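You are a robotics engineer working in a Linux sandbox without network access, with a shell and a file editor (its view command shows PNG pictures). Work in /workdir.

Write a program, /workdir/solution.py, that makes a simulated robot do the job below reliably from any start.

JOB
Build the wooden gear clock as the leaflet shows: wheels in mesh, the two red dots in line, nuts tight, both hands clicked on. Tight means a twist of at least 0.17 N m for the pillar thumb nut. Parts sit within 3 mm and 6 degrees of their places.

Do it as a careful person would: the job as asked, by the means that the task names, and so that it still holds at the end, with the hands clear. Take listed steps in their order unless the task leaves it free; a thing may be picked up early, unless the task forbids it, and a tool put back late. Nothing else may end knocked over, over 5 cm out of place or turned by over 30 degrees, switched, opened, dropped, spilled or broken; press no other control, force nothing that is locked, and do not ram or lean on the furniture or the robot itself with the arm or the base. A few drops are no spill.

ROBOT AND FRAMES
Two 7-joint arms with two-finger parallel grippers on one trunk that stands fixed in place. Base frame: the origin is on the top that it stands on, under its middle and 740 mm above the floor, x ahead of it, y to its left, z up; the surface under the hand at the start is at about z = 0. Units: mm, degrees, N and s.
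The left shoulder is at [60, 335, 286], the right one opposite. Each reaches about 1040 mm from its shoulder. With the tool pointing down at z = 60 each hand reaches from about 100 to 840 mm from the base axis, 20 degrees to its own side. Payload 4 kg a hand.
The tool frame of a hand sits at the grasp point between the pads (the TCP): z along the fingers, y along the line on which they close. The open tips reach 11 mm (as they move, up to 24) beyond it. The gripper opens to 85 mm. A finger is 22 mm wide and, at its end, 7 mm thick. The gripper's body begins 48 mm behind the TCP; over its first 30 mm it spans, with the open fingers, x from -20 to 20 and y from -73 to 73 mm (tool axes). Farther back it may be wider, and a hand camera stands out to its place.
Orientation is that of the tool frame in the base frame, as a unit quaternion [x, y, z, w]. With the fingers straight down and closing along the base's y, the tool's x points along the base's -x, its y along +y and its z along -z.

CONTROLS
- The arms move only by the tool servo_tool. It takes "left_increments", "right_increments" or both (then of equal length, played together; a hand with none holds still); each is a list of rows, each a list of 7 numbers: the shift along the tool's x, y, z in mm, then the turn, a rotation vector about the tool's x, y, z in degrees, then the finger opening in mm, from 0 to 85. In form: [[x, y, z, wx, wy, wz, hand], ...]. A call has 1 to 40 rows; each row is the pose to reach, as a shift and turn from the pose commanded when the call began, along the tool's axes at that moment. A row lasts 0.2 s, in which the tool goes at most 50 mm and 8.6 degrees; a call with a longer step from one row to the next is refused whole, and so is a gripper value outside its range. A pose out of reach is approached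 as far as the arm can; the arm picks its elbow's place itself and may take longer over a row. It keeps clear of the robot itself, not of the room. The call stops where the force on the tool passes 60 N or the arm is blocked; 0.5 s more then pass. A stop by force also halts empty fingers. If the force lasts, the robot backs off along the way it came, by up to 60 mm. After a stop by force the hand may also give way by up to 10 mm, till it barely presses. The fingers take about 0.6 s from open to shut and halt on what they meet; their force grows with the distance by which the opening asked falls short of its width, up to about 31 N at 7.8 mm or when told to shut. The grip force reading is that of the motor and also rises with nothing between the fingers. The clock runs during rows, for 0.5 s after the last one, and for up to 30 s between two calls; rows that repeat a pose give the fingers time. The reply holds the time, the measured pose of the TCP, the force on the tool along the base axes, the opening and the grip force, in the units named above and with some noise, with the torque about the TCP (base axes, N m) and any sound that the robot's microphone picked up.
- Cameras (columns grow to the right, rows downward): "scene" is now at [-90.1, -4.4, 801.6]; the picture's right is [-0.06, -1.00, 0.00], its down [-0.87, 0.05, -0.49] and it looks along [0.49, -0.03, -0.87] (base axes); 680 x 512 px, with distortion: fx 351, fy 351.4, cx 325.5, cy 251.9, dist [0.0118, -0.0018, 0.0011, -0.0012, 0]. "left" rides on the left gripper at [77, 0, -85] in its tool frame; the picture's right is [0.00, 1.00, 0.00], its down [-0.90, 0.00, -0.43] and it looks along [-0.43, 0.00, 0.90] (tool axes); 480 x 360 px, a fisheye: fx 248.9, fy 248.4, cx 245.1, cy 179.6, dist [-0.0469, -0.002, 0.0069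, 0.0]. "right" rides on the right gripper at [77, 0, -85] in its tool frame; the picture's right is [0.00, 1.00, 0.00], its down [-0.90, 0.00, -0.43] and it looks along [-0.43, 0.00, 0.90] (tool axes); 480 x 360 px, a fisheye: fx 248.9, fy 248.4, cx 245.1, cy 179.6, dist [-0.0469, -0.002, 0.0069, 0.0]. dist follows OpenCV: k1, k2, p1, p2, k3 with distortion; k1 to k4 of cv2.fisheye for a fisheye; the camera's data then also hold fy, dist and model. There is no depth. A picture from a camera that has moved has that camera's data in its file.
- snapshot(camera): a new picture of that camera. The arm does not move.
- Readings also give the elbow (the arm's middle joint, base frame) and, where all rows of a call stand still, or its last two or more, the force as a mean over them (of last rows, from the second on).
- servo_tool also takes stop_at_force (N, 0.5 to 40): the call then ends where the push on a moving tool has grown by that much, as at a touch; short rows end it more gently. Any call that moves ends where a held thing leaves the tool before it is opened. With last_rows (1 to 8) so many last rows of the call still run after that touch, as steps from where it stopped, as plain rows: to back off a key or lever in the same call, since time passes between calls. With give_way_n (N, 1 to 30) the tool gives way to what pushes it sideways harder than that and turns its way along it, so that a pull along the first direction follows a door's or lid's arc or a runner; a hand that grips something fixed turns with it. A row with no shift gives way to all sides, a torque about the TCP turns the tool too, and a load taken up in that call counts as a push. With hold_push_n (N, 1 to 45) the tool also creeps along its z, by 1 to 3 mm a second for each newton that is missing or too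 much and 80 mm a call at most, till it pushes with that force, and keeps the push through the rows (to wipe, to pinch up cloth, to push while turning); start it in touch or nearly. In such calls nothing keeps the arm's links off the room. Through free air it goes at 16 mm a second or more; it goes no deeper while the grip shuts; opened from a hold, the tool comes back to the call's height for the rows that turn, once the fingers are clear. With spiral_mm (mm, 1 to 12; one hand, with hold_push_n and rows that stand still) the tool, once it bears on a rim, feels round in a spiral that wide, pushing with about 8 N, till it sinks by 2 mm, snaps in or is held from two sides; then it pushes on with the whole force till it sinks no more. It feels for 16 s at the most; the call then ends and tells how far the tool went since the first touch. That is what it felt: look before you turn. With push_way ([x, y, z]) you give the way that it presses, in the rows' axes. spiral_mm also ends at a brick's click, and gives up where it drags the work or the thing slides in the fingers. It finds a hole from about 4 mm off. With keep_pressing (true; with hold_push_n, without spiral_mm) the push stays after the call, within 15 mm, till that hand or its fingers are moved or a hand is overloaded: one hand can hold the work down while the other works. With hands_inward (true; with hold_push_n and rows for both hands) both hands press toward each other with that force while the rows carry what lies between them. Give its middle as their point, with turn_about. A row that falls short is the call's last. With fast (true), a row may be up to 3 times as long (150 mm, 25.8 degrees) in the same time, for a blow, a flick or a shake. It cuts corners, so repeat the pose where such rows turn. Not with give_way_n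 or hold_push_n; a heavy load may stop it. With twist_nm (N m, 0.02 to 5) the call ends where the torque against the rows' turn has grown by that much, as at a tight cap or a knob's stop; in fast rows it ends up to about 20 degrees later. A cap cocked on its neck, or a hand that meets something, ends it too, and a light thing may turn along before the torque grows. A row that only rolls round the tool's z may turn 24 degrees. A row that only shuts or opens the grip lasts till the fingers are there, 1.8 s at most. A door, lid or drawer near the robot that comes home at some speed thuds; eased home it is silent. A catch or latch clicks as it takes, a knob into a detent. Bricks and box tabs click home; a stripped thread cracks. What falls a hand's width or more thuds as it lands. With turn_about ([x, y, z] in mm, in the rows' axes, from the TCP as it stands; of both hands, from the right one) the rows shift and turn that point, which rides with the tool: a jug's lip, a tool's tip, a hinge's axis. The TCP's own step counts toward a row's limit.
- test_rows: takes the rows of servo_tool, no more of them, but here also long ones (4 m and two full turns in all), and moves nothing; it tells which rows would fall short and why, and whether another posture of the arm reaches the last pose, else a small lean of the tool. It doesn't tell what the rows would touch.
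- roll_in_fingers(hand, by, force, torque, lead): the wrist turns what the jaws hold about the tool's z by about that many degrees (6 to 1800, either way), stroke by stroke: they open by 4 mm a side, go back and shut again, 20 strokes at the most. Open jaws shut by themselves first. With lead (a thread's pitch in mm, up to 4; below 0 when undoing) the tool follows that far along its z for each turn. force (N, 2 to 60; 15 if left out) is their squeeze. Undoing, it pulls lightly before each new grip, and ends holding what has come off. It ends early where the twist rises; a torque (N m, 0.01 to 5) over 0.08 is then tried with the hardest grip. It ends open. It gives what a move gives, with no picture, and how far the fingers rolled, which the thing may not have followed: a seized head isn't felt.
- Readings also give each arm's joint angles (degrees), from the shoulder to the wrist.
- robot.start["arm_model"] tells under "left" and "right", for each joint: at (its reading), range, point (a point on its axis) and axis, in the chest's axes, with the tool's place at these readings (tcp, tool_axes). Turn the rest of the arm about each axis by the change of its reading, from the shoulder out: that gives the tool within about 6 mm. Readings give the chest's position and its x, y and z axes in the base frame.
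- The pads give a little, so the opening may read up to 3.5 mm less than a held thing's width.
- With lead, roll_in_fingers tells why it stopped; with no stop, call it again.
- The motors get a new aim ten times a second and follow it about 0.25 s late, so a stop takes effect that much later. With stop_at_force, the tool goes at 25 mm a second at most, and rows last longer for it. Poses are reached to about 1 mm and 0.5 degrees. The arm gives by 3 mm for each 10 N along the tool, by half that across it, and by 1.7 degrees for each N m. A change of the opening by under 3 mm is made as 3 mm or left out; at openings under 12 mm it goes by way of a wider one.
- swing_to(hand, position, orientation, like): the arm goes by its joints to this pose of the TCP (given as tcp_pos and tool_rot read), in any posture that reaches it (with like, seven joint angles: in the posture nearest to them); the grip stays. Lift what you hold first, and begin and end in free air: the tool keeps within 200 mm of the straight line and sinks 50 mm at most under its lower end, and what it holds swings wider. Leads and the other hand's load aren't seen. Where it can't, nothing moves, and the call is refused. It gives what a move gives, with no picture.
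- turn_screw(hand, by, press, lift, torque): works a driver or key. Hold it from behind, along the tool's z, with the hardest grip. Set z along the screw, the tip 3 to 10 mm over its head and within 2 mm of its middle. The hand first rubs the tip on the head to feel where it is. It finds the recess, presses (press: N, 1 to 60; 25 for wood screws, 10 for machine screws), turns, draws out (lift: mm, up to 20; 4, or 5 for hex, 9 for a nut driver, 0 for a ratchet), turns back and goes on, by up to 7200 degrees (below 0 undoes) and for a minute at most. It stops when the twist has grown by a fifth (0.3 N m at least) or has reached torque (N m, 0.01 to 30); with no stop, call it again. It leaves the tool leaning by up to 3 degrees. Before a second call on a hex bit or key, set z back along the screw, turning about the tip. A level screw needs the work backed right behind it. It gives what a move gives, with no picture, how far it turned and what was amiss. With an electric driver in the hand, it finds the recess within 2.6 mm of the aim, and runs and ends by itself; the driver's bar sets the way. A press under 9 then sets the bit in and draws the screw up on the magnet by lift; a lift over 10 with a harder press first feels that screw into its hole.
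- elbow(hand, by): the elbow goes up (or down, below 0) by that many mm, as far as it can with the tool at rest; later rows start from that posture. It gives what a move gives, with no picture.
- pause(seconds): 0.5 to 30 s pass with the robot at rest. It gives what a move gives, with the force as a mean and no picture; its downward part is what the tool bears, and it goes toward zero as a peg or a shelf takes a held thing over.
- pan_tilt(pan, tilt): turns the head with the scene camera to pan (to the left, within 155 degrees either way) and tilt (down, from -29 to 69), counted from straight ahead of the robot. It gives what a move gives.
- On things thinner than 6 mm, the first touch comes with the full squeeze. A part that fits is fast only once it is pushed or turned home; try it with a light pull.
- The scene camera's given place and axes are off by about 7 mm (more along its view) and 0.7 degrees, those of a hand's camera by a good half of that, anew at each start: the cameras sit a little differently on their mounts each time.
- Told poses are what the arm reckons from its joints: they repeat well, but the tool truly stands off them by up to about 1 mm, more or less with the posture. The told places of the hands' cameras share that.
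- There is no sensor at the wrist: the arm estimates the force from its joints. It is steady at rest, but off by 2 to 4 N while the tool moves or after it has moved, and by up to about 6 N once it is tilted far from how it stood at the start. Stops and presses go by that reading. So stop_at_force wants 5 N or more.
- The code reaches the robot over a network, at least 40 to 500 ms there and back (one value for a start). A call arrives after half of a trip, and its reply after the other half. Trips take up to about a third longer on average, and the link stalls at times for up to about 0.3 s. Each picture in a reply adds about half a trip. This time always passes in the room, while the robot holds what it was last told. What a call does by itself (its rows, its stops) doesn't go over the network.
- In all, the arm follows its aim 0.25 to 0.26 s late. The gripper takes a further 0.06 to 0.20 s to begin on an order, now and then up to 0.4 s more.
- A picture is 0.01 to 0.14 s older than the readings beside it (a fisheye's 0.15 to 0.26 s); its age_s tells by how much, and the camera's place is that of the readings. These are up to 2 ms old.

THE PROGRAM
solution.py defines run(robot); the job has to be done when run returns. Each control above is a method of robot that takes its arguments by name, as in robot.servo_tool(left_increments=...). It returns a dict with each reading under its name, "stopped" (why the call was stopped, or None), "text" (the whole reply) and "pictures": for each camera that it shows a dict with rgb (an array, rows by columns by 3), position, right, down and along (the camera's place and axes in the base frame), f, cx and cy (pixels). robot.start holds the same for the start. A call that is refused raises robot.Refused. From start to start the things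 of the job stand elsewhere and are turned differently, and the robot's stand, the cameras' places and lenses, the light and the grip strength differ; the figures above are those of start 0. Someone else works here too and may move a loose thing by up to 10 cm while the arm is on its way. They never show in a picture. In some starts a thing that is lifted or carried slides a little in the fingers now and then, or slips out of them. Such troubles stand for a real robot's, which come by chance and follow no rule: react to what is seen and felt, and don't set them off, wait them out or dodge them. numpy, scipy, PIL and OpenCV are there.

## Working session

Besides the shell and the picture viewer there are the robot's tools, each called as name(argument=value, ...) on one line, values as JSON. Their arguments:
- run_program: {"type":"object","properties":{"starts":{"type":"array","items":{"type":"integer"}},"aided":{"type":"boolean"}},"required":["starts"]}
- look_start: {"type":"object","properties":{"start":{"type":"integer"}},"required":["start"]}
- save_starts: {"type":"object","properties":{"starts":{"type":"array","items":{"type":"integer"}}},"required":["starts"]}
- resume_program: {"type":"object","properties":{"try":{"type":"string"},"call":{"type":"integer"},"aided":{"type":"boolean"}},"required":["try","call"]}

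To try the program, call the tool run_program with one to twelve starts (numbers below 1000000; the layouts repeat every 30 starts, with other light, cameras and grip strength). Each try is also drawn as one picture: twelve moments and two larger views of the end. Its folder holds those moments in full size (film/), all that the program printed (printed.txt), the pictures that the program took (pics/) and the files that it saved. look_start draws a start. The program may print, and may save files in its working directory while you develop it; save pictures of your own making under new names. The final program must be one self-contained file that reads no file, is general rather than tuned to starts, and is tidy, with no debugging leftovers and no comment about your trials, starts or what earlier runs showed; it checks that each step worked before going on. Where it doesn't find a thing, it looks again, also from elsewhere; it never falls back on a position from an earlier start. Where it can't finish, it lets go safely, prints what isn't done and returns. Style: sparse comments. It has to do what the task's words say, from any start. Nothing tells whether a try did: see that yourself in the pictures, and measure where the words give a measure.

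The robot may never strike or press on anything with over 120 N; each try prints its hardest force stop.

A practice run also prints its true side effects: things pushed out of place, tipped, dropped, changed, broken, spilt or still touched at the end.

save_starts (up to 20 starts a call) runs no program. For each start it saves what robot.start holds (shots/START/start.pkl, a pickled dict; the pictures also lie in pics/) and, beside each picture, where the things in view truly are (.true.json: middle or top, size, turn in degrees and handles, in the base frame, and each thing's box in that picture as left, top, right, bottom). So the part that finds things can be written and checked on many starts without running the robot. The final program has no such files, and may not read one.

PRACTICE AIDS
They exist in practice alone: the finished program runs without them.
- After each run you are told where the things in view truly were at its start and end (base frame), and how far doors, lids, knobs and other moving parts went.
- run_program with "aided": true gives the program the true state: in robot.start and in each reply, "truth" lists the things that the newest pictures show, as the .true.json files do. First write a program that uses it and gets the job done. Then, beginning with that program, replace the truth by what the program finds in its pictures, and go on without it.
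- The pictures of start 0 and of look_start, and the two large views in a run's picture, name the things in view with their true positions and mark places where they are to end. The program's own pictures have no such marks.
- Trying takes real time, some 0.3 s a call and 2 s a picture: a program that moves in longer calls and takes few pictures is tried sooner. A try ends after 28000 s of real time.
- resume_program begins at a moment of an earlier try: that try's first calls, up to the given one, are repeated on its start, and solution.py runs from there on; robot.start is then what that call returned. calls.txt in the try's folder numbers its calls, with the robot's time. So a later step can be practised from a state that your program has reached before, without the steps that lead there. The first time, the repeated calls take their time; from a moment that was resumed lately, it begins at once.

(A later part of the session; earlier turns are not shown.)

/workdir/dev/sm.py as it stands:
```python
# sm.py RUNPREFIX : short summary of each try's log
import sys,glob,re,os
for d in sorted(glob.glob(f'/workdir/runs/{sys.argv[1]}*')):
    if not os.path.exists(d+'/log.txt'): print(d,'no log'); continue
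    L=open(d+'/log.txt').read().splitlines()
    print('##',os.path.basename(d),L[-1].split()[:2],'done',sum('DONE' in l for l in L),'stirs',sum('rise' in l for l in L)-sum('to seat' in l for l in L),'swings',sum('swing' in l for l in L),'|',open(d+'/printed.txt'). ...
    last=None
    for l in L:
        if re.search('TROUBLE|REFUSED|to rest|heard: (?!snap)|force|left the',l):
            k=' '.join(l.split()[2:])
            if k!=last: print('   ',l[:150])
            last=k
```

run_program(starts=[45,53,80,31,48,63,38,55,34,43,47,56], aided=true)

```text
start 45: the program ran to its end; ended at 271 s after 204 calls; force stops 0; side effects: none; picture: runs/030_start45/film.png
truly, at the start (base frame, mm): walnut back plate middle [260.0, 85.0, 35.0], turned -84.0 degrees; brass arbor pin middle [177.0, 254.0, 14.0], turned -39.0 degrees; cannon pinion middle [355.0, 295.0, 44.0], turned -83.0 degrees; minute wheel middle [230.0, 391.0, 30.0], turned -83.0 degrees; hour wheel middle [352.0, 406.0, 38.0], turned -83.0 degrees; chapter ring middle [353.0, -175.0, 23.0], turned -90.0 degrees; ring pillar middle [198.0, -75.0, 27.0], turned -90.0 degrees; ring pillar middle [198.0, -155.0, 27.0], turned -90.0 degrees; ring pillar middle [198.0, -235.0, 27.0], turned -90.0 degrees; pillar thumb nut middle [198.0, -115.0, 21.0], turned -90.0 degrees; pillar thumb nut middle [198.0, -195.0, 21.0], turned -90.0 degrees; pillar thumb nut middle [214.0, -350.0, 6.0], turned -69.0 degrees; short black pointer middle [338.0, -149.0, 23.0], turned -90.0 degrees; long black pointer middle [354.0, -201.0, 23.0], turned -90.0 degrees; gear clock leaflet middle [575.0, 107.0, 133.0], turned -91.0 degrees; chapter ring board middle [313.0, -175.0, 12.0], turned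 -90.0 degrees
truly, at the end (base frame, mm): walnut back plate middle [260.0, 85.0, 35.0], turned -84.0 degrees; brass arbor pin middle [177.0, 254.0, 14.0], turned -40.0 degrees; cannon pinion middle [260.0, 85.0, 59.0], turned -83.0 degrees; minute wheel middle [230.0, 391.0, 30.0], turned -83.0 degrees; hour wheel middle [352.0, 406.0, 38.0], turned -83.0 degrees; chapter ring middle [353.0, -175.0, 23.0], turned -90.0 degrees; ring pillar middle [198.0, -75.0, 27.0], turned -90.0 degrees; ring pillar middle [198.0, -155.0, 27.0], turned -90.0 degrees; ring pillar middle [198.0, -235.0, 27.0], turned -90.0 degrees; pillar thumb nut middle [198.0, -115.0, 21.0], turned -90.0 degrees; pillar thumb nut middle [198.0, -195.0, 21.0], turned -90.0 degrees; pillar thumb nut middle [214.0, -350.0, 6.0], turned -69.0 degrees; short black pointer middle [338.0, -149.0, 23.0], turned -90.0 degrees; long black pointer middle [354.0, -201.0, 23.0], turned -90.0 degrees; wheel rack middle [297.0, 354.0, 13.0], turned -83.0 degrees
Stopped. arbor pin: the left hand cannot get at it.
Not fitted: arbor pin, minute wheel, hour wheel, ring pillar, ring pillar, ring pillar, chapter ring, thumb nut, thumb nut, thumb nut, short hand, long hand.

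start 53: the program ran to its end; ended at 4356 s after 2468 calls; force stops 0; side effects: none; picture: runs/030_start53/film.png
truly, at the start (base frame, mm): walnut back plate middle [234.0, -11.0, 35.0], turned -92.0 degrees; brass arbor pin middle [219.0, 174.0, 32.0], turned -94.0 degrees; cannon pinion middle [344.0, 175.0, 44.0], turned -94.0 degrees; minute wheel middle [240.0, 293.0, 30.0], turned -94.0 degrees; hour wheel middle [362.0, 284.0, 38.0], turned -94.0 degrees; chapter ring middle [330.0, -287.0, 23.0], turned -95.0 degrees; ring pillar middle [185.0, -173.0, 27.0], turned -95.0 degrees; ring pillar middle [206.0, -262.0, 24.0], turned -91.0 degrees; ring pillar middle [170.0, -332.0, 27.0], turned -95.0 degrees; pillar thumb nut middle [181.0, -213.0, 21.0], turned -95.0 degrees; pillar thumb nut middle [174.0, -293.0, 21.0], turned -95.0 degrees; pillar thumb nut middle [123.0, -403.0, 6.0], turned -62.0 degrees; short black pointer middle [318.0, -259.0, 23.0], turned -95.0 degrees; long black pointer middle [329.0, -313.0, 23.0], turned -95.0 degrees; gear clock leaflet middle [577.0, 13.0, 133.0], turned -91.0 degrees; chapter ring board middle [290.0, -283.0, 12.0], turned -95.0 degrees
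truly, at the end (base frame, mm): walnut back plate middle [221.0, -19.0, 35.0], turned -122.0 degrees; brass arbor pin middle [208.0, 39.0, 41.0], turned -119.0 degrees; cannon pinion middle [221.0, -19.0, 59.0], turned -121.0 degrees; minute wheel middle [208.0, 39.0, 43.0], turned -130.0 degrees; hour wheel middle [221.0, -19.0, 60.0], turned -122.0 degrees; chapter ring middle [221.0, -19.0, 58.0], turned -122.0 degrees; ring pillar middle [133.0, 8.0, 43.0], turned -110.0 degrees; ring pillar middle [242.0, -109.0, 43.0], turned -129.0 degrees; ring pillar middle [289.0, 44.0, 43.0], turned -118.0 degrees; pillar thumb nut middle [242.0, -110.0, 66.0], turned -148.0 degrees; pillar thumb nut middle [289.0, 43.0, 66.0], turned -129.0 degrees; pillar thumb nut middle [133.0, 8.0, 66.0], turned -115.0 degrees; short black pointer middle [240.0, -23.0, 69.0], turned -109.0 degrees; long black pointer middle [329.0, -313.0, 23.0], turned -95.0 degrees; chapter ring board middle [290.0, -283.0, 12.0], turned -95.0 degrees; green cloth middle [182.0, 629.0, 17.0], its own corners [[141.0, 744.0, 1.0], [170.0, 652.0, 1.0], [298.0, 533.0, 1.0], [117.0, 592.0, 1.0]], 25% lying open
Stopped. short hand: it is no longer where it was.
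Not fitted: short hand, long hand.

start 80: the program ran to its end; ended at 376 s after 217 calls; force stops 0; side effects: none; picture: runs/030_start80/film.png
truly, at the start (base frame, mm): walnut back plate middle [334.0, 44.0, 35.0], turned -85.0 degrees; brass arbor pin middle [264.0, 269.0, 19.0], turned -178.0 degrees; cannon pinion middle [399.0, 231.0, 44.0], turned -90.0 degrees; minute wheel middle [287.0, 340.0, 30.0], turned -90.0 degrees; hour wheel middle [409.0, 341.0, 38.0], turned -90.0 degrees; chapter ring middle [391.0, -230.0, 23.0], turned -93.0 degrees; ring pillar middle [242.0, -122.0, 27.0], turned -93.0 degrees; ring pillar middle [238.0, -202.0, 27.0], turned -93.0 degrees; ring pillar middle [232.0, -299.0, 24.0], turned -24.0 degrees; pillar thumb nut middle [240.0, -162.0, 21.0], turned -93.0 degrees; pillar thumb nut middle [235.0, -241.0, 21.0], turned -93.0 degrees; pillar thumb nut middle [150.0, -329.0, 6.0], turned 36.0 degrees; short black pointer middle [378.0, -203.0, 23.0], turned -93.0 degrees; long black pointer middle [391.0, -256.0, 23.0], turned -93.0 degrees; gear clock leaflet middle [617.0, 124.0, 133.0], turned -90.0 degrees; wheel rack middle [349.0, 295.0, 13.0], turned -90.0 degrees
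truly, at the end (base frame, mm): walnut back plate middle [334.0, 44.0, 35.0], turned -85.0 degrees; brass arbor pin middle [268.0, 283.0, 19.0], turned -175.0 degrees; cannon pinion middle [335.0, 44.0, 59.0], turned -87.0 degrees; minute wheel middle [287.0, 340.0, 30.0], turned -89.0 degrees; hour wheel middle [409.0, 341.0, 38.0], turned -90.0 degrees; chapter ring middle [391.0, -230.0, 23.0], turned -93.0 degrees; ring pillar middle [242.0, -122.0, 27.0], turned -93.0 degrees; ring pillar middle [238.0, -202.0, 27.0], turned -93.0 degrees; ring pillar middle [232.0, -299.0, 24.0], turned -24.0 degrees; pillar thumb nut middle [240.0, -162.0, 21.0], turned -93.0 degrees; pillar thumb nut middle [235.0, -241.0, 21.0], turned -93.0 degrees; pillar thumb nut middle [150.0, -329.0, 6.0], turned 36.0 degrees; short black pointer middle [378.0, -203.0, 23.0], turned -93.0 degrees; long black pointer middle [391.0, -256.0, 23.0], turned -93.0 degrees; wheel rack middle [349.0, 295.0, 13.0], turned -90.0 degrees; green cloth middle [232.0, 679.0, 17.0], its own corners [[191.0, 794.0, 1.0], [220.0, 702.0, 1.0], [348.0, 583.0, 1.0], [167.0, 642.0, 1.0]], 25% lying open
Stopped. arbor pin: the left hand cannot get at it.
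Not fitted: arbor pin, minute wheel, hour wheel, ring pillar, ring pillar, ring pillar, chapter ring, thumb nut, thumb nut, thumb nut, short hand, long hand.

start 31: the program ran to its end; ended at 1601 s after 901 calls; force stops 0; side effects: none; picture: runs/030_start31/film.png
truly, at the start (base frame, mm): walnut back plate middle [319.0, -16.0, 35.0], turned -95.0 degrees; brass arbor pin middle [245.0, 248.0, 30.0], turned -62.0 degrees; cannon pinion middle [389.0, 191.0, 44.0], turned -99.0 degrees; minute wheel middle [294.0, 316.0, 30.0], turned -99.0 degrees; hour wheel middle [415.0, 298.0, 38.0], turned -99.0 degrees; chapter ring middle [403.0, -275.0, 23.0], turned -90.0 degrees; ring pillar middle [248.0, -175.0, 27.0], turned -90.0 degrees; ring pillar middle [248.0, -255.0, 27.0], turned -90.0 degrees; ring pillar middle [248.0, -335.0, 27.0], turned -90.0 degrees; pillar thumb nut middle [248.0, -215.0, 21.0], turned -90.0 degrees; pillar thumb nut middle [248.0, -295.0, 21.0], turned -90.0 degrees; pillar thumb nut middle [221.0, -409.0, 10.0], turned 176.0 degrees; short black pointer middle [388.0, -249.0, 23.0], turned -90.0 degrees; long black pointer middle [404.0, -301.0, 23.0], turned -90.0 degrees; gear clock leaflet middle [626.0, 5.0, 133.0], turned -89.0 degrees; chapter ring board middle [363.0, -275.0, 12.0], turned -90.0 degrees
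truly, at the end (base frame, mm): walnut back plate middle [321.0, -16.0, 35.0], turned -94.0 degrees; brass arbor pin middle [281.0, 29.0, 41.0], turned -61.0 degrees; cannon pinion middle [321.0, -16.0, 59.0], turned -61.0 degrees; minute wheel middle [281.0, 29.0, 43.0], turned -137.0 degrees; hour wheel middle [321.0, -17.0, 60.0], turned -107.0 degrees; chapter ring middle [322.0, -16.0, 58.0], turned -94.0 degrees; ring pillar middle [229.0, -33.0, 43.0], turned -64.0 degrees; ring pillar middle [381.0, -86.0, 43.0], turned -90.0 degrees; ring pillar middle [351.0, 71.0, 43.0], turned -89.0 degrees; pillar thumb nut middle [381.0, -86.0, 66.0], turned -82.0 degrees; pillar thumb nut middle [351.0, 71.0, 67.0], turned -107.0 degrees; pillar thumb nut middle [230.0, -34.0, 66.0], turned 179.0 degrees; short black pointer middle [331.0, -3.0, 74.0], turned -39.0 degrees; long black pointer middle [335.0, -46.0, 82.0], turned -155.0 degrees; green cloth middle [232.0, 629.0, 17.0], its own corners [[191.0, 744.0, 1.0], [220.0, 652.0, 1.0], [348.0, 533.0, 1.0], [168.0, 592.0, 1.0]], 25% lying open; chapter ring board middle [363.0, -275.0, 12.0], turned -90.0 degrees
The clock is built.

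start 48: the program ran to its end; ended at 4589 s after 4179 calls; force stops 0; side effects: none; picture: runs/030_start48/film.png
truly, at the start (base frame, mm): walnut back plate middle [265.0, -64.0, 35.0], turned -91.0 degrees; brass arbor pin middle [294.0, 110.0, 30.0], turned -78.0 degrees; cannon pinion middle [343.0, 120.0, 44.0], turned -88.0 degrees; minute wheel middle [227.0, 226.0, 30.0], turned -88.0 degrees; hour wheel middle [349.0, 230.0, 38.0], turned -88.0 degrees; chapter ring middle [341.0, -325.0, 23.0], turned -89.0 degrees; ring pillar middle [184.0, -228.0, 27.0], turned -89.0 degrees; ring pillar middle [186.0, -308.0, 27.0], turned -89.0 degrees; ring pillar middle [188.0, -388.0, 27.0], turned -89.0 degrees; pillar thumb nut middle [185.0, -268.0, 21.0], turned -89.0 degrees; pillar thumb nut middle [172.0, -353.0, 19.0], turned -120.0 degrees; pillar thumb nut middle [135.0, -497.0, 6.0], turned -172.0 degrees; short black pointer middle [326.0, -300.0, 23.0], turned -89.0 degrees; long black pointer middle [343.0, -351.0, 23.0], turned -89.0 degrees; gear clock leaflet middle [568.0, -155.0, 133.0], turned -91.0 degrees; chapter ring board middle [301.0, -326.0, 12.0], turned -89.0 degrees
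truly, at the end (base frame, mm): walnut back plate middle [264.0, -61.0, 35.0], turned -91.0 degrees; brass arbor pin middle [222.0, -19.0, 41.0], turned -78.0 degrees; cannon pinion middle [264.0, -62.0, 59.0], turned -86.0 degrees; minute wheel middle [222.0, -19.0, 43.0], turned -101.0 degrees; hour wheel middle [263.0, -62.0, 60.0], turned -89.0 degrees; chapter ring middle [263.0, -61.0, 58.0], turned -91.0 degrees; ring pillar middle [290.0, 28.0, 43.0], turned -93.0 degrees; ring pillar middle [328.0, -128.0, 43.0], turned -100.0 degrees; pillar thumb nut middle [174.0, -84.0, 66.0], turned 112.0 degrees; pillar thumb nut middle [289.0, 27.0, 66.0], turned -137.0 degrees; pillar thumb nut middle [328.0, -128.0, 66.0], turned -88.0 degrees; short black pointer middle [326.0, -300.0, 23.0], turned -89.0 degrees; long black pointer middle [343.0, -351.0, 23.0], turned -89.0 degrees; chapter ring board middle [301.0, -326.0, 12.0], turned -89.0 degrees; green cloth middle [182.0, 579.0, 17.0], its own corners [[141.0, 694.0, 1.0], [170.0, 602.0, 1.0], [298.0, 483.0, 1.0], [118.0, 542.0, 1.0]], 25% lying open
Stopped. thumb nut: it has not screwed down tight.
Not fitted: thumb nut, short hand, long hand.

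start 63: the program ran to its end; ended at 1500 s after 863 calls; force stops 0; side effects: none; picture: runs/030_start63/film.png
truly, at the start (base frame, mm): walnut back plate middle [303.0, -15.0, 35.0], turned -89.0 degrees; brass arbor pin middle [362.0, 169.0, 30.0], turned -173.0 degrees; cannon pinion middle [402.0, 168.0, 44.0], turned -90.0 degrees; minute wheel middle [291.0, 279.0, 30.0], turned -90.0 degrees; hour wheel middle [413.0, 278.0, 38.0], turned -90.0 degrees; chapter ring middle [403.0, -275.0, 23.0], turned -90.0 degrees; ring pillar middle [248.0, -175.0, 27.0], turned -90.0 degrees; ring pillar middle [229.0, -253.0, 24.0], turned 38.0 degrees; ring pillar middle [233.0, -335.0, 25.0], turned 1.0 degrees; pillar thumb nut middle [248.0, -215.0, 21.0], turned -90.0 degrees; pillar thumb nut middle [272.0, -298.0, 18.0], turned -14.0 degrees; pillar thumb nut middle [240.0, -429.0, 6.0], turned -166.0 degrees; short black pointer middle [388.0, -249.0, 23.0], turned -90.0 degrees; long black pointer middle [404.0, -301.0, 23.0], turned -90.0 degrees; chapter ring board middle [363.0, -275.0, 12.0], turned -90.0 degrees; gear clock leaflet middle [623.0, -27.0, 133.0], turned -90.0 degrees
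truly, at the end (base frame, mm): walnut back plate middle [306.0, -16.0, 35.0], turned -89.0 degrees; brass arbor pin middle [262.0, 25.0, 41.0], turned -171.0 degrees; cannon pinion middle [306.0, -16.0, 59.0], turned -90.0 degrees; minute wheel middle [262.0, 25.0, 43.0], turned -95.0 degrees; hour wheel middle [306.0, -17.0, 60.0], turned -78.0 degrees; chapter ring middle [307.0, -16.0, 58.0], turned -89.0 degrees; ring pillar middle [373.0, -80.0, 43.0], turned -77.0 degrees; ring pillar middle [328.0, 73.0, 43.0], turned 27.0 degrees; ring pillar middle [217.0, -42.0, 43.0], turned -9.0 degrees; pillar thumb nut middle [373.0, -80.0, 66.0], turned -95.0 degrees; pillar thumb nut middle [328.0, 74.0, 66.0], turned -23.0 degrees; pillar thumb nut middle [217.0, -42.0, 66.0], turned -150.0 degrees; short black pointer middle [315.0, -2.0, 74.0], turned -33.0 degrees; long black pointer middle [325.0, -44.0, 82.0], turned -146.0 degrees; green cloth middle [232.0, 629.0, 17.0], its own corners [[191.0, 744.0, 1.0], [220.0, 652.0, 1.0], [348.0, 533.0, 1.0], [167.0, 592.0, 1.0]], 25% lying open; chapter ring board middle [363.0, -275.0, 12.0], turned -90.0 degrees
The clock is built.

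start 38: the program ran to its end; ended at 1608 s after 976 calls; force stops 0; side effects: none; picture: runs/030_start38/film.png
truly, at the start (base frame, mm): walnut back plate middle [238.0, -51.0, 35.0], turned -98.0 degrees; brass arbor pin middle [215.0, 130.0, 32.0], turned -91.0 degrees; cannon pinion middle [340.0, 138.0, 44.0], turned -91.0 degrees; minute wheel middle [230.0, 250.0, 30.0], turned -91.0 degrees; hour wheel middle [352.0, 248.0, 38.0], turned -91.0 degrees; chapter ring middle [353.0, -325.0, 23.0], turned -90.0 degrees; ring pillar middle [198.0, -225.0, 27.0], turned -90.0 degrees; ring pillar middle [225.0, -283.0, 24.0], turned -178.0 degrees; ring pillar middle [174.0, -391.0, 24.0], turned -94.0 degrees; pillar thumb nut middle [208.0, -406.0, 18.0], turned 179.0 degrees; pillar thumb nut middle [198.0, -345.0, 21.0], turned -90.0 degrees; pillar thumb nut middle [242.0, -457.0, 6.0], turned -22.0 degrees; short black pointer middle [338.0, -299.0, 23.0], turned -90.0 degrees; long black pointer middle [354.0, -351.0, 23.0], turned -90.0 degrees; gear clock leaflet middle [577.0, -64.0, 133.0], turned -91.0 degrees; chapter ring board middle [313.0, -325.0, 12.0], turned -90.0 degrees
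truly, at the end (base frame, mm): walnut back plate middle [235.0, -43.0, 35.0], turned -112.0 degrees; brass arbor pin middle [212.0, 12.0, 41.0], turned -98.0 degrees; cannon pinion middle [236.0, -42.0, 59.0], turned -117.0 degrees; minute wheel middle [211.0, 12.0, 43.0], turned -105.0 degrees; hour wheel middle [235.0, -42.0, 60.0], turned -104.0 degrees; chapter ring middle [236.0, -42.0, 58.0], turned -112.0 degrees; ring pillar middle [272.0, -127.0, 43.0], turned -102.0 degrees; ring pillar middle [291.0, 32.0, 43.0], turned -162.0 degrees; pillar thumb nut middle [291.0, 32.0, 66.0], turned 152.0 degrees; pillar thumb nut middle [272.0, -127.0, 66.0], turned -114.0 degrees; pillar thumb nut middle [144.0, -32.0, 66.0], turned -67.0 degrees; short black pointer middle [250.0, -33.0, 74.0], turned -59.0 degrees; long black pointer middle [241.0, -75.0, 82.0], turned -171.0 degrees; chapter ring board middle [313.0, -325.0, 12.0], turned -90.0 degrees; green cloth middle [182.0, 579.0, 17.0], its own corners [[141.0, 694.0, 1.0], [170.0, 602.0, 1.0], [298.0, 483.0, 1.0], [117.0, 542.0, 1.0]], 25% lying open; wheel rack middle [292.0, 203.0, 13.0], turned -91.0 degrees
The clock is built.

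start 55: the program ran to its end; ended at 2465 s after 1150 calls; force stops 0; side effects: none; picture: runs/030_start55/film.png
truly, at the start (base frame, mm): walnut back plate middle [216.0, -90.0, 35.0], turned 92.0 degrees; brass arbor pin middle [227.0, 146.0, 30.0], turned -23.0 degrees; cannon pinion middle [342.0, 106.0, 44.0], turned -95.0 degrees; minute wheel middle [241.0, 226.0, 30.0], turned -95.0 degrees; hour wheel middle [363.0, 215.0, 38.0], turned -95.0 degrees; chapter ring middle [353.0, -375.0, 23.0], turned -90.0 degrees; ring pillar middle [198.0, -275.0, 27.0], turned -90.0 degrees; ring pillar middle [198.0, -355.0, 27.0], turned -90.0 degrees; ring pillar middle [198.0, -435.0, 27.0], turned -90.0 degrees; pillar thumb nut middle [198.0, -315.0, 21.0], turned -90.0 degrees; pillar thumb nut middle [198.0, -395.0, 21.0], turned -90.0 degrees; pillar thumb nut middle [146.0, -440.0, 6.0], turned -36.0 degrees; short black pointer middle [338.0, -349.0, 23.0], turned -90.0 degrees; long black pointer middle [354.0, -401.0, 23.0], turned -90.0 degrees; gear clock leaflet middle [572.0, -140.0, 133.0], turned -91.0 degrees; chapter ring board middle [313.0, -375.0, 12.0], turned -90.0 degrees
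truly, at the end (base frame, mm): walnut back plate middle [215.0, -90.0, 35.0], turned 92.0 degrees; brass arbor pin middle [259.0, -131.0, 41.0], turned -21.0 degrees; cannon pinion middle [215.0, -90.0, 59.0], turned -128.0 degrees; minute wheel middle [259.0, -130.0, 43.0], turned -83.0 degrees; hour wheel middle [216.0, -90.0, 60.0], turned -90.0 degrees; chapter ring middle [215.0, -90.0, 58.0], turned 92.0 degrees; ring pillar middle [303.0, -63.0, 43.0], turned -134.0 degrees; ring pillar middle [147.0, -27.0, 43.0], turned -76.0 degrees; ring pillar middle [193.0, -180.0, 43.0], turned 17.0 degrees; pillar thumb nut middle [194.0, -180.0, 66.0], turned -103.0 degrees; pillar thumb nut middle [147.0, -27.0, 66.0], turned -76.0 degrees; pillar thumb nut middle [303.0, -63.0, 66.0], turned -38.0 degrees; short black pointer middle [123.0, -100.0, 64.0], turned 11.0 degrees; long black pointer middle [354.0, -401.0, 23.0], turned -90.0 degrees; chapter ring board middle [313.0, -375.0, 12.0], turned -90.0 degrees; green cloth middle [182.0, 529.0, 17.0], its own corners [[141.0, 644.0, 1.0], [170.0, 552.0, 1.0], [298.0, 433.0, 1.0], [117.0, 492.0, 1.0]], 25% lying open
Stopped. short hand: it does not go onto its seat.
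Not fitted: short hand, long hand.

start 34: the program ran to its end; ended at 1603 s after 1065 calls; force stops 0; side effects: none; picture: runs/030_start34/film.png
truly, at the start (base frame, mm): walnut back plate middle [269.0, -46.0, 35.0], turned -96.0 degrees; brass arbor pin middle [268.0, 116.0, 19.0], turned -56.0 degrees; cannon pinion middle [344.0, 141.0, 44.0], turned -90.0 degrees; minute wheel middle [231.0, 250.0, 30.0], turned -90.0 degrees; hour wheel middle [353.0, 251.0, 38.0], turned -90.0 degrees; chapter ring middle [336.0, -323.0, 23.0], turned -90.0 degrees; ring pillar middle [180.0, -224.0, 27.0], turned -90.0 degrees; ring pillar middle [181.0, -304.0, 27.0], turned -90.0 degrees; ring pillar middle [182.0, -384.0, 27.0], turned -90.0 degrees; pillar thumb nut middle [181.0, -264.0, 21.0], turned -90.0 degrees; pillar thumb nut middle [181.0, -344.0, 21.0], turned -90.0 degrees; pillar thumb nut middle [179.0, -482.0, 6.0], turned -108.0 degrees; short black pointer middle [321.0, -297.0, 23.0], turned -90.0 degrees; long black pointer middle [338.0, -349.0, 23.0], turned -90.0 degrees; gear clock leaflet middle [568.0, -62.0, 133.0], turned -92.0 degrees; chapter ring board middle [296.0, -323.0, 12.0], turned -90.0 degrees
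truly, at the end (base frame, mm): walnut back plate middle [274.0, -47.0, 35.0], turned -98.0 degrees; cannon pinion middle [274.0, -47.0, 59.0], turned -91.0 degrees; minute wheel middle [237.0, 1.0, 43.0], turned -107.0 degrees; hour wheel middle [274.0, -46.0, 60.0], turned -95.0 degrees; chapter ring middle [274.0, -46.0, 58.0], turned -97.0 degrees; ring pillar middle [330.0, -120.0, 43.0], turned -92.0 degrees; pillar thumb nut middle [309.0, 39.0, 66.0], turned -105.0 degrees; pillar thumb nut middle [330.0, -120.0, 66.0], turned -101.0 degrees; pillar thumb nut middle [182.0, -59.0, 66.0], turned -103.0 degrees; short black pointer middle [286.0, -33.0, 74.0], turned -42.0 degrees; long black pointer middle [286.0, -77.0, 82.0], turned -158.0 degrees; chapter ring board middle [296.0, -323.0, 12.0], turned -90.0 degrees; green cloth middle [182.0, 579.0, 17.0], its own corners [[141.0, 694.0, 1.0], [170.0, 602.0, 1.0], [298.0, 483.0, 1.0], [117.0, 542.0, 1.0]], 25% lying open; wheel rack middle [294.0, 205.0, 13.0], turned -90.0 degrees
The clock is built.

start 43: the program ran to its end; ended at 1774 s after 1019 calls; force stops 0; side effects: none; picture: runs/030_start43/film.png
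truly, at the start (base frame, mm): walnut back plate middle [283.0, 40.0, 35.0], turned -90.0 degrees; brass arbor pin middle [266.0, 216.0, 30.0], turned -106.0 degrees; cannon pinion middle [357.0, 223.0, 44.0], turned -90.0 degrees; minute wheel middle [245.0, 332.0, 30.0], turned -90.0 degrees; hour wheel middle [367.0, 333.0, 38.0], turned -90.0 degrees; chapter ring middle [353.0, -225.0, 23.0], turned -90.0 degrees; ring pillar middle [198.0, -125.0, 27.0], turned -90.0 degrees; ring pillar middle [198.0, -205.0, 27.0], turned -90.0 degrees; ring pillar middle [176.0, -304.0, 24.0], turned 123.0 degrees; pillar thumb nut middle [198.0, -165.0, 21.0], turned -90.0 degrees; pillar thumb nut middle [198.0, -245.0, 21.0], turned -90.0 degrees; pillar thumb nut middle [142.0, -358.0, 6.0], turned -96.0 degrees; short black pointer middle [338.0, -199.0, 23.0], turned -90.0 degrees; long black pointer middle [354.0, -251.0, 23.0], turned -90.0 degrees; gear clock leaflet middle [577.0, 47.0, 133.0], turned -88.0 degrees; chapter ring board middle [313.0, -225.0, 12.0], turned -90.0 degrees
truly, at the end (base frame, mm): walnut back plate middle [266.0, 45.0, 35.0], turned -110.0 degrees; cannon pinion middle [266.0, 45.0, 59.0], turned -107.0 degrees; minute wheel middle [240.0, 99.0, 43.0], turned -117.0 degrees; hour wheel middle [267.0, 45.0, 60.0], turned -119.0 degrees; chapter ring middle [267.0, 45.0, 58.0], turned -110.0 degrees; ring pillar middle [306.0, -39.0, 43.0], turned -110.0 degrees; ring pillar middle [175.0, 53.0, 43.0], turned 105.0 degrees; pillar thumb nut middle [319.0, 121.0, 66.0], turned -120.0 degrees; pillar thumb nut middle [305.0, -39.0, 66.0], turned -125.0 degrees; pillar thumb nut middle [174.0, 53.0, 66.0], turned -178.0 degrees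; short black pointer middle [281.0, 55.0, 74.0], turned -57.0 degrees; long black pointer middle [273.0, 12.0, 82.0], turned -169.0 degrees; wheel rack middle [307.0, 287.0, 13.0], turned -90.0 degrees; green cloth middle [182.0, 679.0, 17.0], its own corners [[141.0, 794.0, 1.0], [170.0, 702.0, 1.0], [298.0, 583.0, 1.0], [117.0, 642.0, 1.0]], 25% lying open; chapter ring board middle [313.0, -225.0, 12.0], turned -90.0 degrees
The clock is built.

start 47: the program ran to its end; ended at 1475 s after 824 calls; force stops 0; side effects: none; picture: runs/030_start47/film.png
truly, at the start (base frame, mm): walnut back plate middle [289.0, 89.0, 35.0], turned -3.0 degrees; brass arbor pin middle [241.0, 273.0, 30.0], turned -154.0 degrees; cannon pinion middle [405.0, 295.0, 44.0], turned -84.0 degrees; minute wheel middle [283.0, 393.0, 30.0], turned -84.0 degrees; hour wheel middle [405.0, 405.0, 38.0], turned -84.0 degrees; chapter ring middle [394.0, -167.0, 23.0], turned -90.0 degrees; ring pillar middle [266.0, -74.0, 24.0], turned 86.0 degrees; ring pillar middle [239.0, -146.0, 27.0], turned -90.0 degrees; ring pillar middle [266.0, -227.0, 24.0], turned 166.0 degrees; pillar thumb nut middle [240.0, -106.0, 21.0], turned -90.0 degrees; pillar thumb nut middle [218.0, -191.0, 18.0], turned 19.0 degrees; pillar thumb nut middle [179.0, -257.0, 6.0], turned -68.0 degrees; short black pointer middle [380.0, -141.0, 23.0], turned -90.0 degrees; long black pointer middle [395.0, -193.0, 23.0], turned -90.0 degrees; chapter ring board middle [354.0, -167.0, 12.0], turned -90.0 degrees; gear clock leaflet middle [631.0, 126.0, 133.0], turned -92.0 degrees
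truly, at the end (base frame, mm): walnut back plate middle [294.0, 88.0, 35.0], turned -4.0 degrees; brass arbor pin middle [249.0, 49.0, 41.0], turned -152.0 degrees; cannon pinion middle [294.0, 88.0, 59.0], turned -92.0 degrees; minute wheel middle [249.0, 48.0, 43.0], turned -77.0 degrees; hour wheel middle [294.0, 89.0, 60.0], turned -77.0 degrees; chapter ring middle [293.0, 89.0, 58.0], turned -4.0 degrees; ring pillar middle [363.0, 149.0, 43.0], turned 166.0 degrees; pillar thumb nut middle [363.0, 149.0, 66.0], turned -97.0 degrees; pillar thumb nut middle [312.0, -3.0, 66.0], turned 11.0 degrees; pillar thumb nut middle [206.0, 118.0, 66.0], turned -90.0 degrees; short black pointer middle [280.0, 99.0, 74.0], turned 51.0 degrees; long black pointer middle [323.0, 103.0, 82.0], turned -63.0 degrees; wheel rack middle [349.0, 355.0, 13.0], turned -84.0 degrees; green cloth middle [232.0, 729.0, 17.0], its own corners [[191.0, 844.0, 1.0], [220.0, 752.0, 1.0], [348.0, 633.0, 1.0], [168.0, 692.0, 1.0]], 25% lying open
The clock is built.

start 56: the program ran to its end; ended at 1400 s after 806 calls; force stops 0; side effects: none; picture: runs/030_start56/film.png
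truly, at the start (base frame, mm): walnut back plate middle [320.0, -1.0, 35.0], turned -93.0 degrees; brass arbor pin middle [313.0, 200.0, 30.0], turned 179.0 degrees; cannon pinion middle [393.0, 185.0, 44.0], turned -88.0 degrees; minute wheel middle [278.0, 292.0, 30.0], turned -88.0 degrees; hour wheel middle [400.0, 296.0, 38.0], turned -88.0 degrees; chapter ring middle [389.0, -277.0, 23.0], turned -89.0 degrees; ring pillar middle [232.0, -179.0, 27.0], turned -89.0 degrees; ring pillar middle [233.0, -259.0, 27.0], turned -89.0 degrees; ring pillar middle [235.0, -339.0, 27.0], turned -89.0 degrees; pillar thumb nut middle [233.0, -219.0, 21.0], turned -89.0 degrees; pillar thumb nut middle [234.0, -299.0, 21.0], turned -89.0 degrees; pillar thumb nut middle [245.0, -450.0, 6.0], turned -138.0 degrees; short black pointer middle [373.0, -251.0, 23.0], turned -89.0 degrees; long black pointer middle [390.0, -303.0, 23.0], turned -89.0 degrees; gear clock leaflet middle [618.0, 111.0, 133.0], turned -88.0 degrees; chapter ring board middle [349.0, -277.0, 12.0], turned -89.0 degrees
truly, at the end (base frame, mm): walnut back plate middle [306.0, 3.0, 35.0], turned -105.0 degrees; brass arbor pin middle [276.0, 55.0, 41.0], turned 170.0 degrees; cannon pinion middle [307.0, 3.0, 59.0], turned -110.0 degrees; minute wheel middle [276.0, 55.0, 43.0], turned -98.0 degrees; hour wheel middle [307.0, 3.0, 60.0], turned -95.0 degrees; chapter ring middle [307.0, 3.0, 58.0], turned -105.0 degrees; ring pillar middle [214.0, 2.0, 43.0], turned -100.0 degrees; ring pillar middle [353.0, -77.0, 43.0], turned -100.0 degrees; pillar thumb nut middle [353.0, -77.0, 66.0], turned -120.0 degrees; pillar thumb nut middle [214.0, 2.0, 66.0], turned -99.0 degrees; pillar thumb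 nut middle [352.0, 83.0, 66.0], turned -163.0 degrees; short black pointer middle [320.0, 14.0, 74.0], turned -49.0 degrees; long black pointer middle [317.0, -28.0, 82.0], turned -161.0 degrees; green cloth middle [232.0, 629.0, 17.0], its own corners [[191.0, 744.0, 1.0], [220.0, 652.0, 1.0], [348.0, 533.0, 1.0], [167.0, 592.0, 1.0]], 25% lying open; chapter ring board middle [348.0, -277.0, 12.0], turned -89.0 degrees; wheel rack middle [341.0, 249.0, 13.0], turned -88.0 degrees
The clock is built.
```

```bash
cd /workdir/dev; python3 sm.py 030 | cut -c1-150 | head -80; wc -l *.py | tail -30
```

```text
## 030_start31 ['897', '1595s'] done 13 stirs 8 swings 3 | The clock is built.
    321 411s    ! servo_tool stopped in row 5 (right hand): the held thing left the tool; the commanded pose is now the measured one
    323 414s TROUBLE ring pillar it slipped out of the fingers
    431 537s    ! servo_tool stopped in row 4 (right hand): the held thing left the tool; the commanded pose is now the measured one
    433 539s TROUBLE chapter ring it slipped out of the fingers
    692 1164s grip right 184.3 [219.1 -430.6 27.0] -93.7 -45 to rest T0
## 030_start34 ['1062', '1598s'] done 13 stirs 6 swings 5 | The clock is built.
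    127 179s grip left 195.7 [289.0 114.6 39.3] -3.37 -45 to rest T0
    153 210s TROUBLE arbor pin it cannot be seated as it lies in the fingers
    224 282s    ! servo_tool stopped in row 5 (left hand): the held thing left the tool; the commanded pose is now the measured one
    226 284s TROUBLE minute wheel it slipped out of the fingers
    537 591s TROUBLE thumb nut the left hand cannot get at it
    599 614s grip right 179.6 [184.0 -342.4 43.6] -157.5 32 to rest T0
    840 1189s    ! servo_tool stopped in row 6 (right hand): the held thing left the tool; the commanded pose is now the measured one
    842 1192s TROUBLE thumb nut it slipped out of the fingers
## 030_start38 ['973', '1604s'] done 13 stirs 8 swings 5 | The clock is built.
    411 473s TROUBLE ring pillar it cannot be seated as it lies in the fingers
    705 1122s TROUBLE thumb nut the fingers came down on something
## 030_start43 ['1016', '1768s'] done 13 stirs 10 swings 3 | The clock is built.
    719 1259s TROUBLE thumb nut the left hand cannot get at it
    793 1300s grip right 193.8 [148.4 -355.9 27.2] -165.0 40 to rest T0
## 030_start45 ['201', '267s'] done 1 stirs 0 swings 3 | ted: arbor pin, minute wheel, hour wheel, ring pillar, ring pillar, ring pillar, chapter ring
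    142 199s TROUBLE arbor pin the right hand cannot get at it
    176 234s TROUBLE arbor pin the left hand cannot get at it
    189 250s TROUBLE arbor pin the right hand cannot get at it
    201 267s TROUBLE arbor pin the left hand cannot get at it
## 030_start47 ['821', '1469s'] done 13 stirs 5 swings 3 | The clock is built.
## 030_start48 ['4175', '4583s'] done 10 stirs 2 swings 3 | Stopped. thumb nut: it has not screwed down tight. Not fitted: thumb nut, short hand, long
    483 563s TROUBLE thumb nut it has not stayed on its seat
    663 868s TROUBLE thumb nut the left hand cannot get at it
    1395 1745s TROUBLE thumb nut it has not screwed down tight
## 030_start53 ['2465', '4350s'] done 11 stirs 12 swings 8 | Stopped. short hand: it is no longer where it was. Not fitted: short hand, long hand.
    197 309s TROUBLE minute wheel it has slid in the fingers
    273 391s TROUBLE hour wheel it has slid in the fingers
    474 611s TROUBLE ring pillar it has slid in the fingers
    848 1289s TROUBLE thumb nut the left hand cannot get at it
    931 1328s grip right 194.4 [128.9 -403.4 27.6] -187.5 40 to rest T0
    1092 1678s    ! servo_tool stopped in row 2 (right hand): the held thing left the tool; the commanded pose is now the measured one
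    1094 1680s TROUBLE short hand it slipped out of the fingers
    1324 2078s TROUBLE short hand it is not to be seen
    2465 4350s TROUBLE short hand it is no longer where it was
## 030_start55 ['1147', '2458s'] done 11 stirs 39 swings 3 | Stopped. short hand: it does not go onto its seat. Not fitted: short hand, long hand.
    380 666s TROUBLE ring pillar it has slid in the fingers
    784 1778s grip right 129.9 [321.6 -348.7 45.7] -180.0 0 to rest T0
    852 1921s TROUBLE short hand it does not go onto its seat
## 030_start56 ['803', '1395s'] done 13 stirs 3 swings 3 | The clock is built.
## 030_start63 ['860', '1495s'] done 13 stirs 8 swings 3 | The clock is built.
    745 1357s    ! servo_tool stopped in row 5 (right hand): the held thing left the tool; the commanded pose is now the measured one
    747 1360s TROUBLE short hand it slipped out of the fingers
## 030_start80 ['214', '372s'] done 1 stirs 0 swings 3 | ted: arbor pin, minute wheel, hour wheel, ring pillar, ring pillar, ring pillar, chapter ring
    129 217s grip right 309.6 [264.0 273.1 40.4] -89.5 -25 to rest T101
    144 237s    ! servo_tool stopped in row 1 (right hand): the held thing left the tool; the commanded pose is now the measured one
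    146 240s TROUBLE arbor pin it slipped out of the fingers
    166 276s TROUBLE arbor pin the left hand cannot get at it
    178 296s TROUBLE arbor pin the right hand cannot get at it
    190 324s TROUBLE arbor pin the left hand cannot get at it
    202 344s TROUBLE arbor pin the right hand cannot get at it
    214 372s TROUBLE arbor pin the left hand cannot get at it
    12 sheet.py
     7 shown.py
    12 sm.py
    15 t1.py
    20 t10.py
    16 t11.py
    11 t12.py
    16 t13.py
    29 t14.py
    15 t15.py
    18 t16.py
    13 t17.py
     9 t18.py
    25 t19.py
    22 t2.py
    11 t20.py
    28 t3.py
    15 t4.py
    34 t5.py
    15 t6.py
    34 t7.py
    16 t8.py
    13 t9.py
   666 task.py
   525 task_v1.py
    62 tl.py
   361 vision.py
    21 x1.py
    31 x2.py
  3395 total
```

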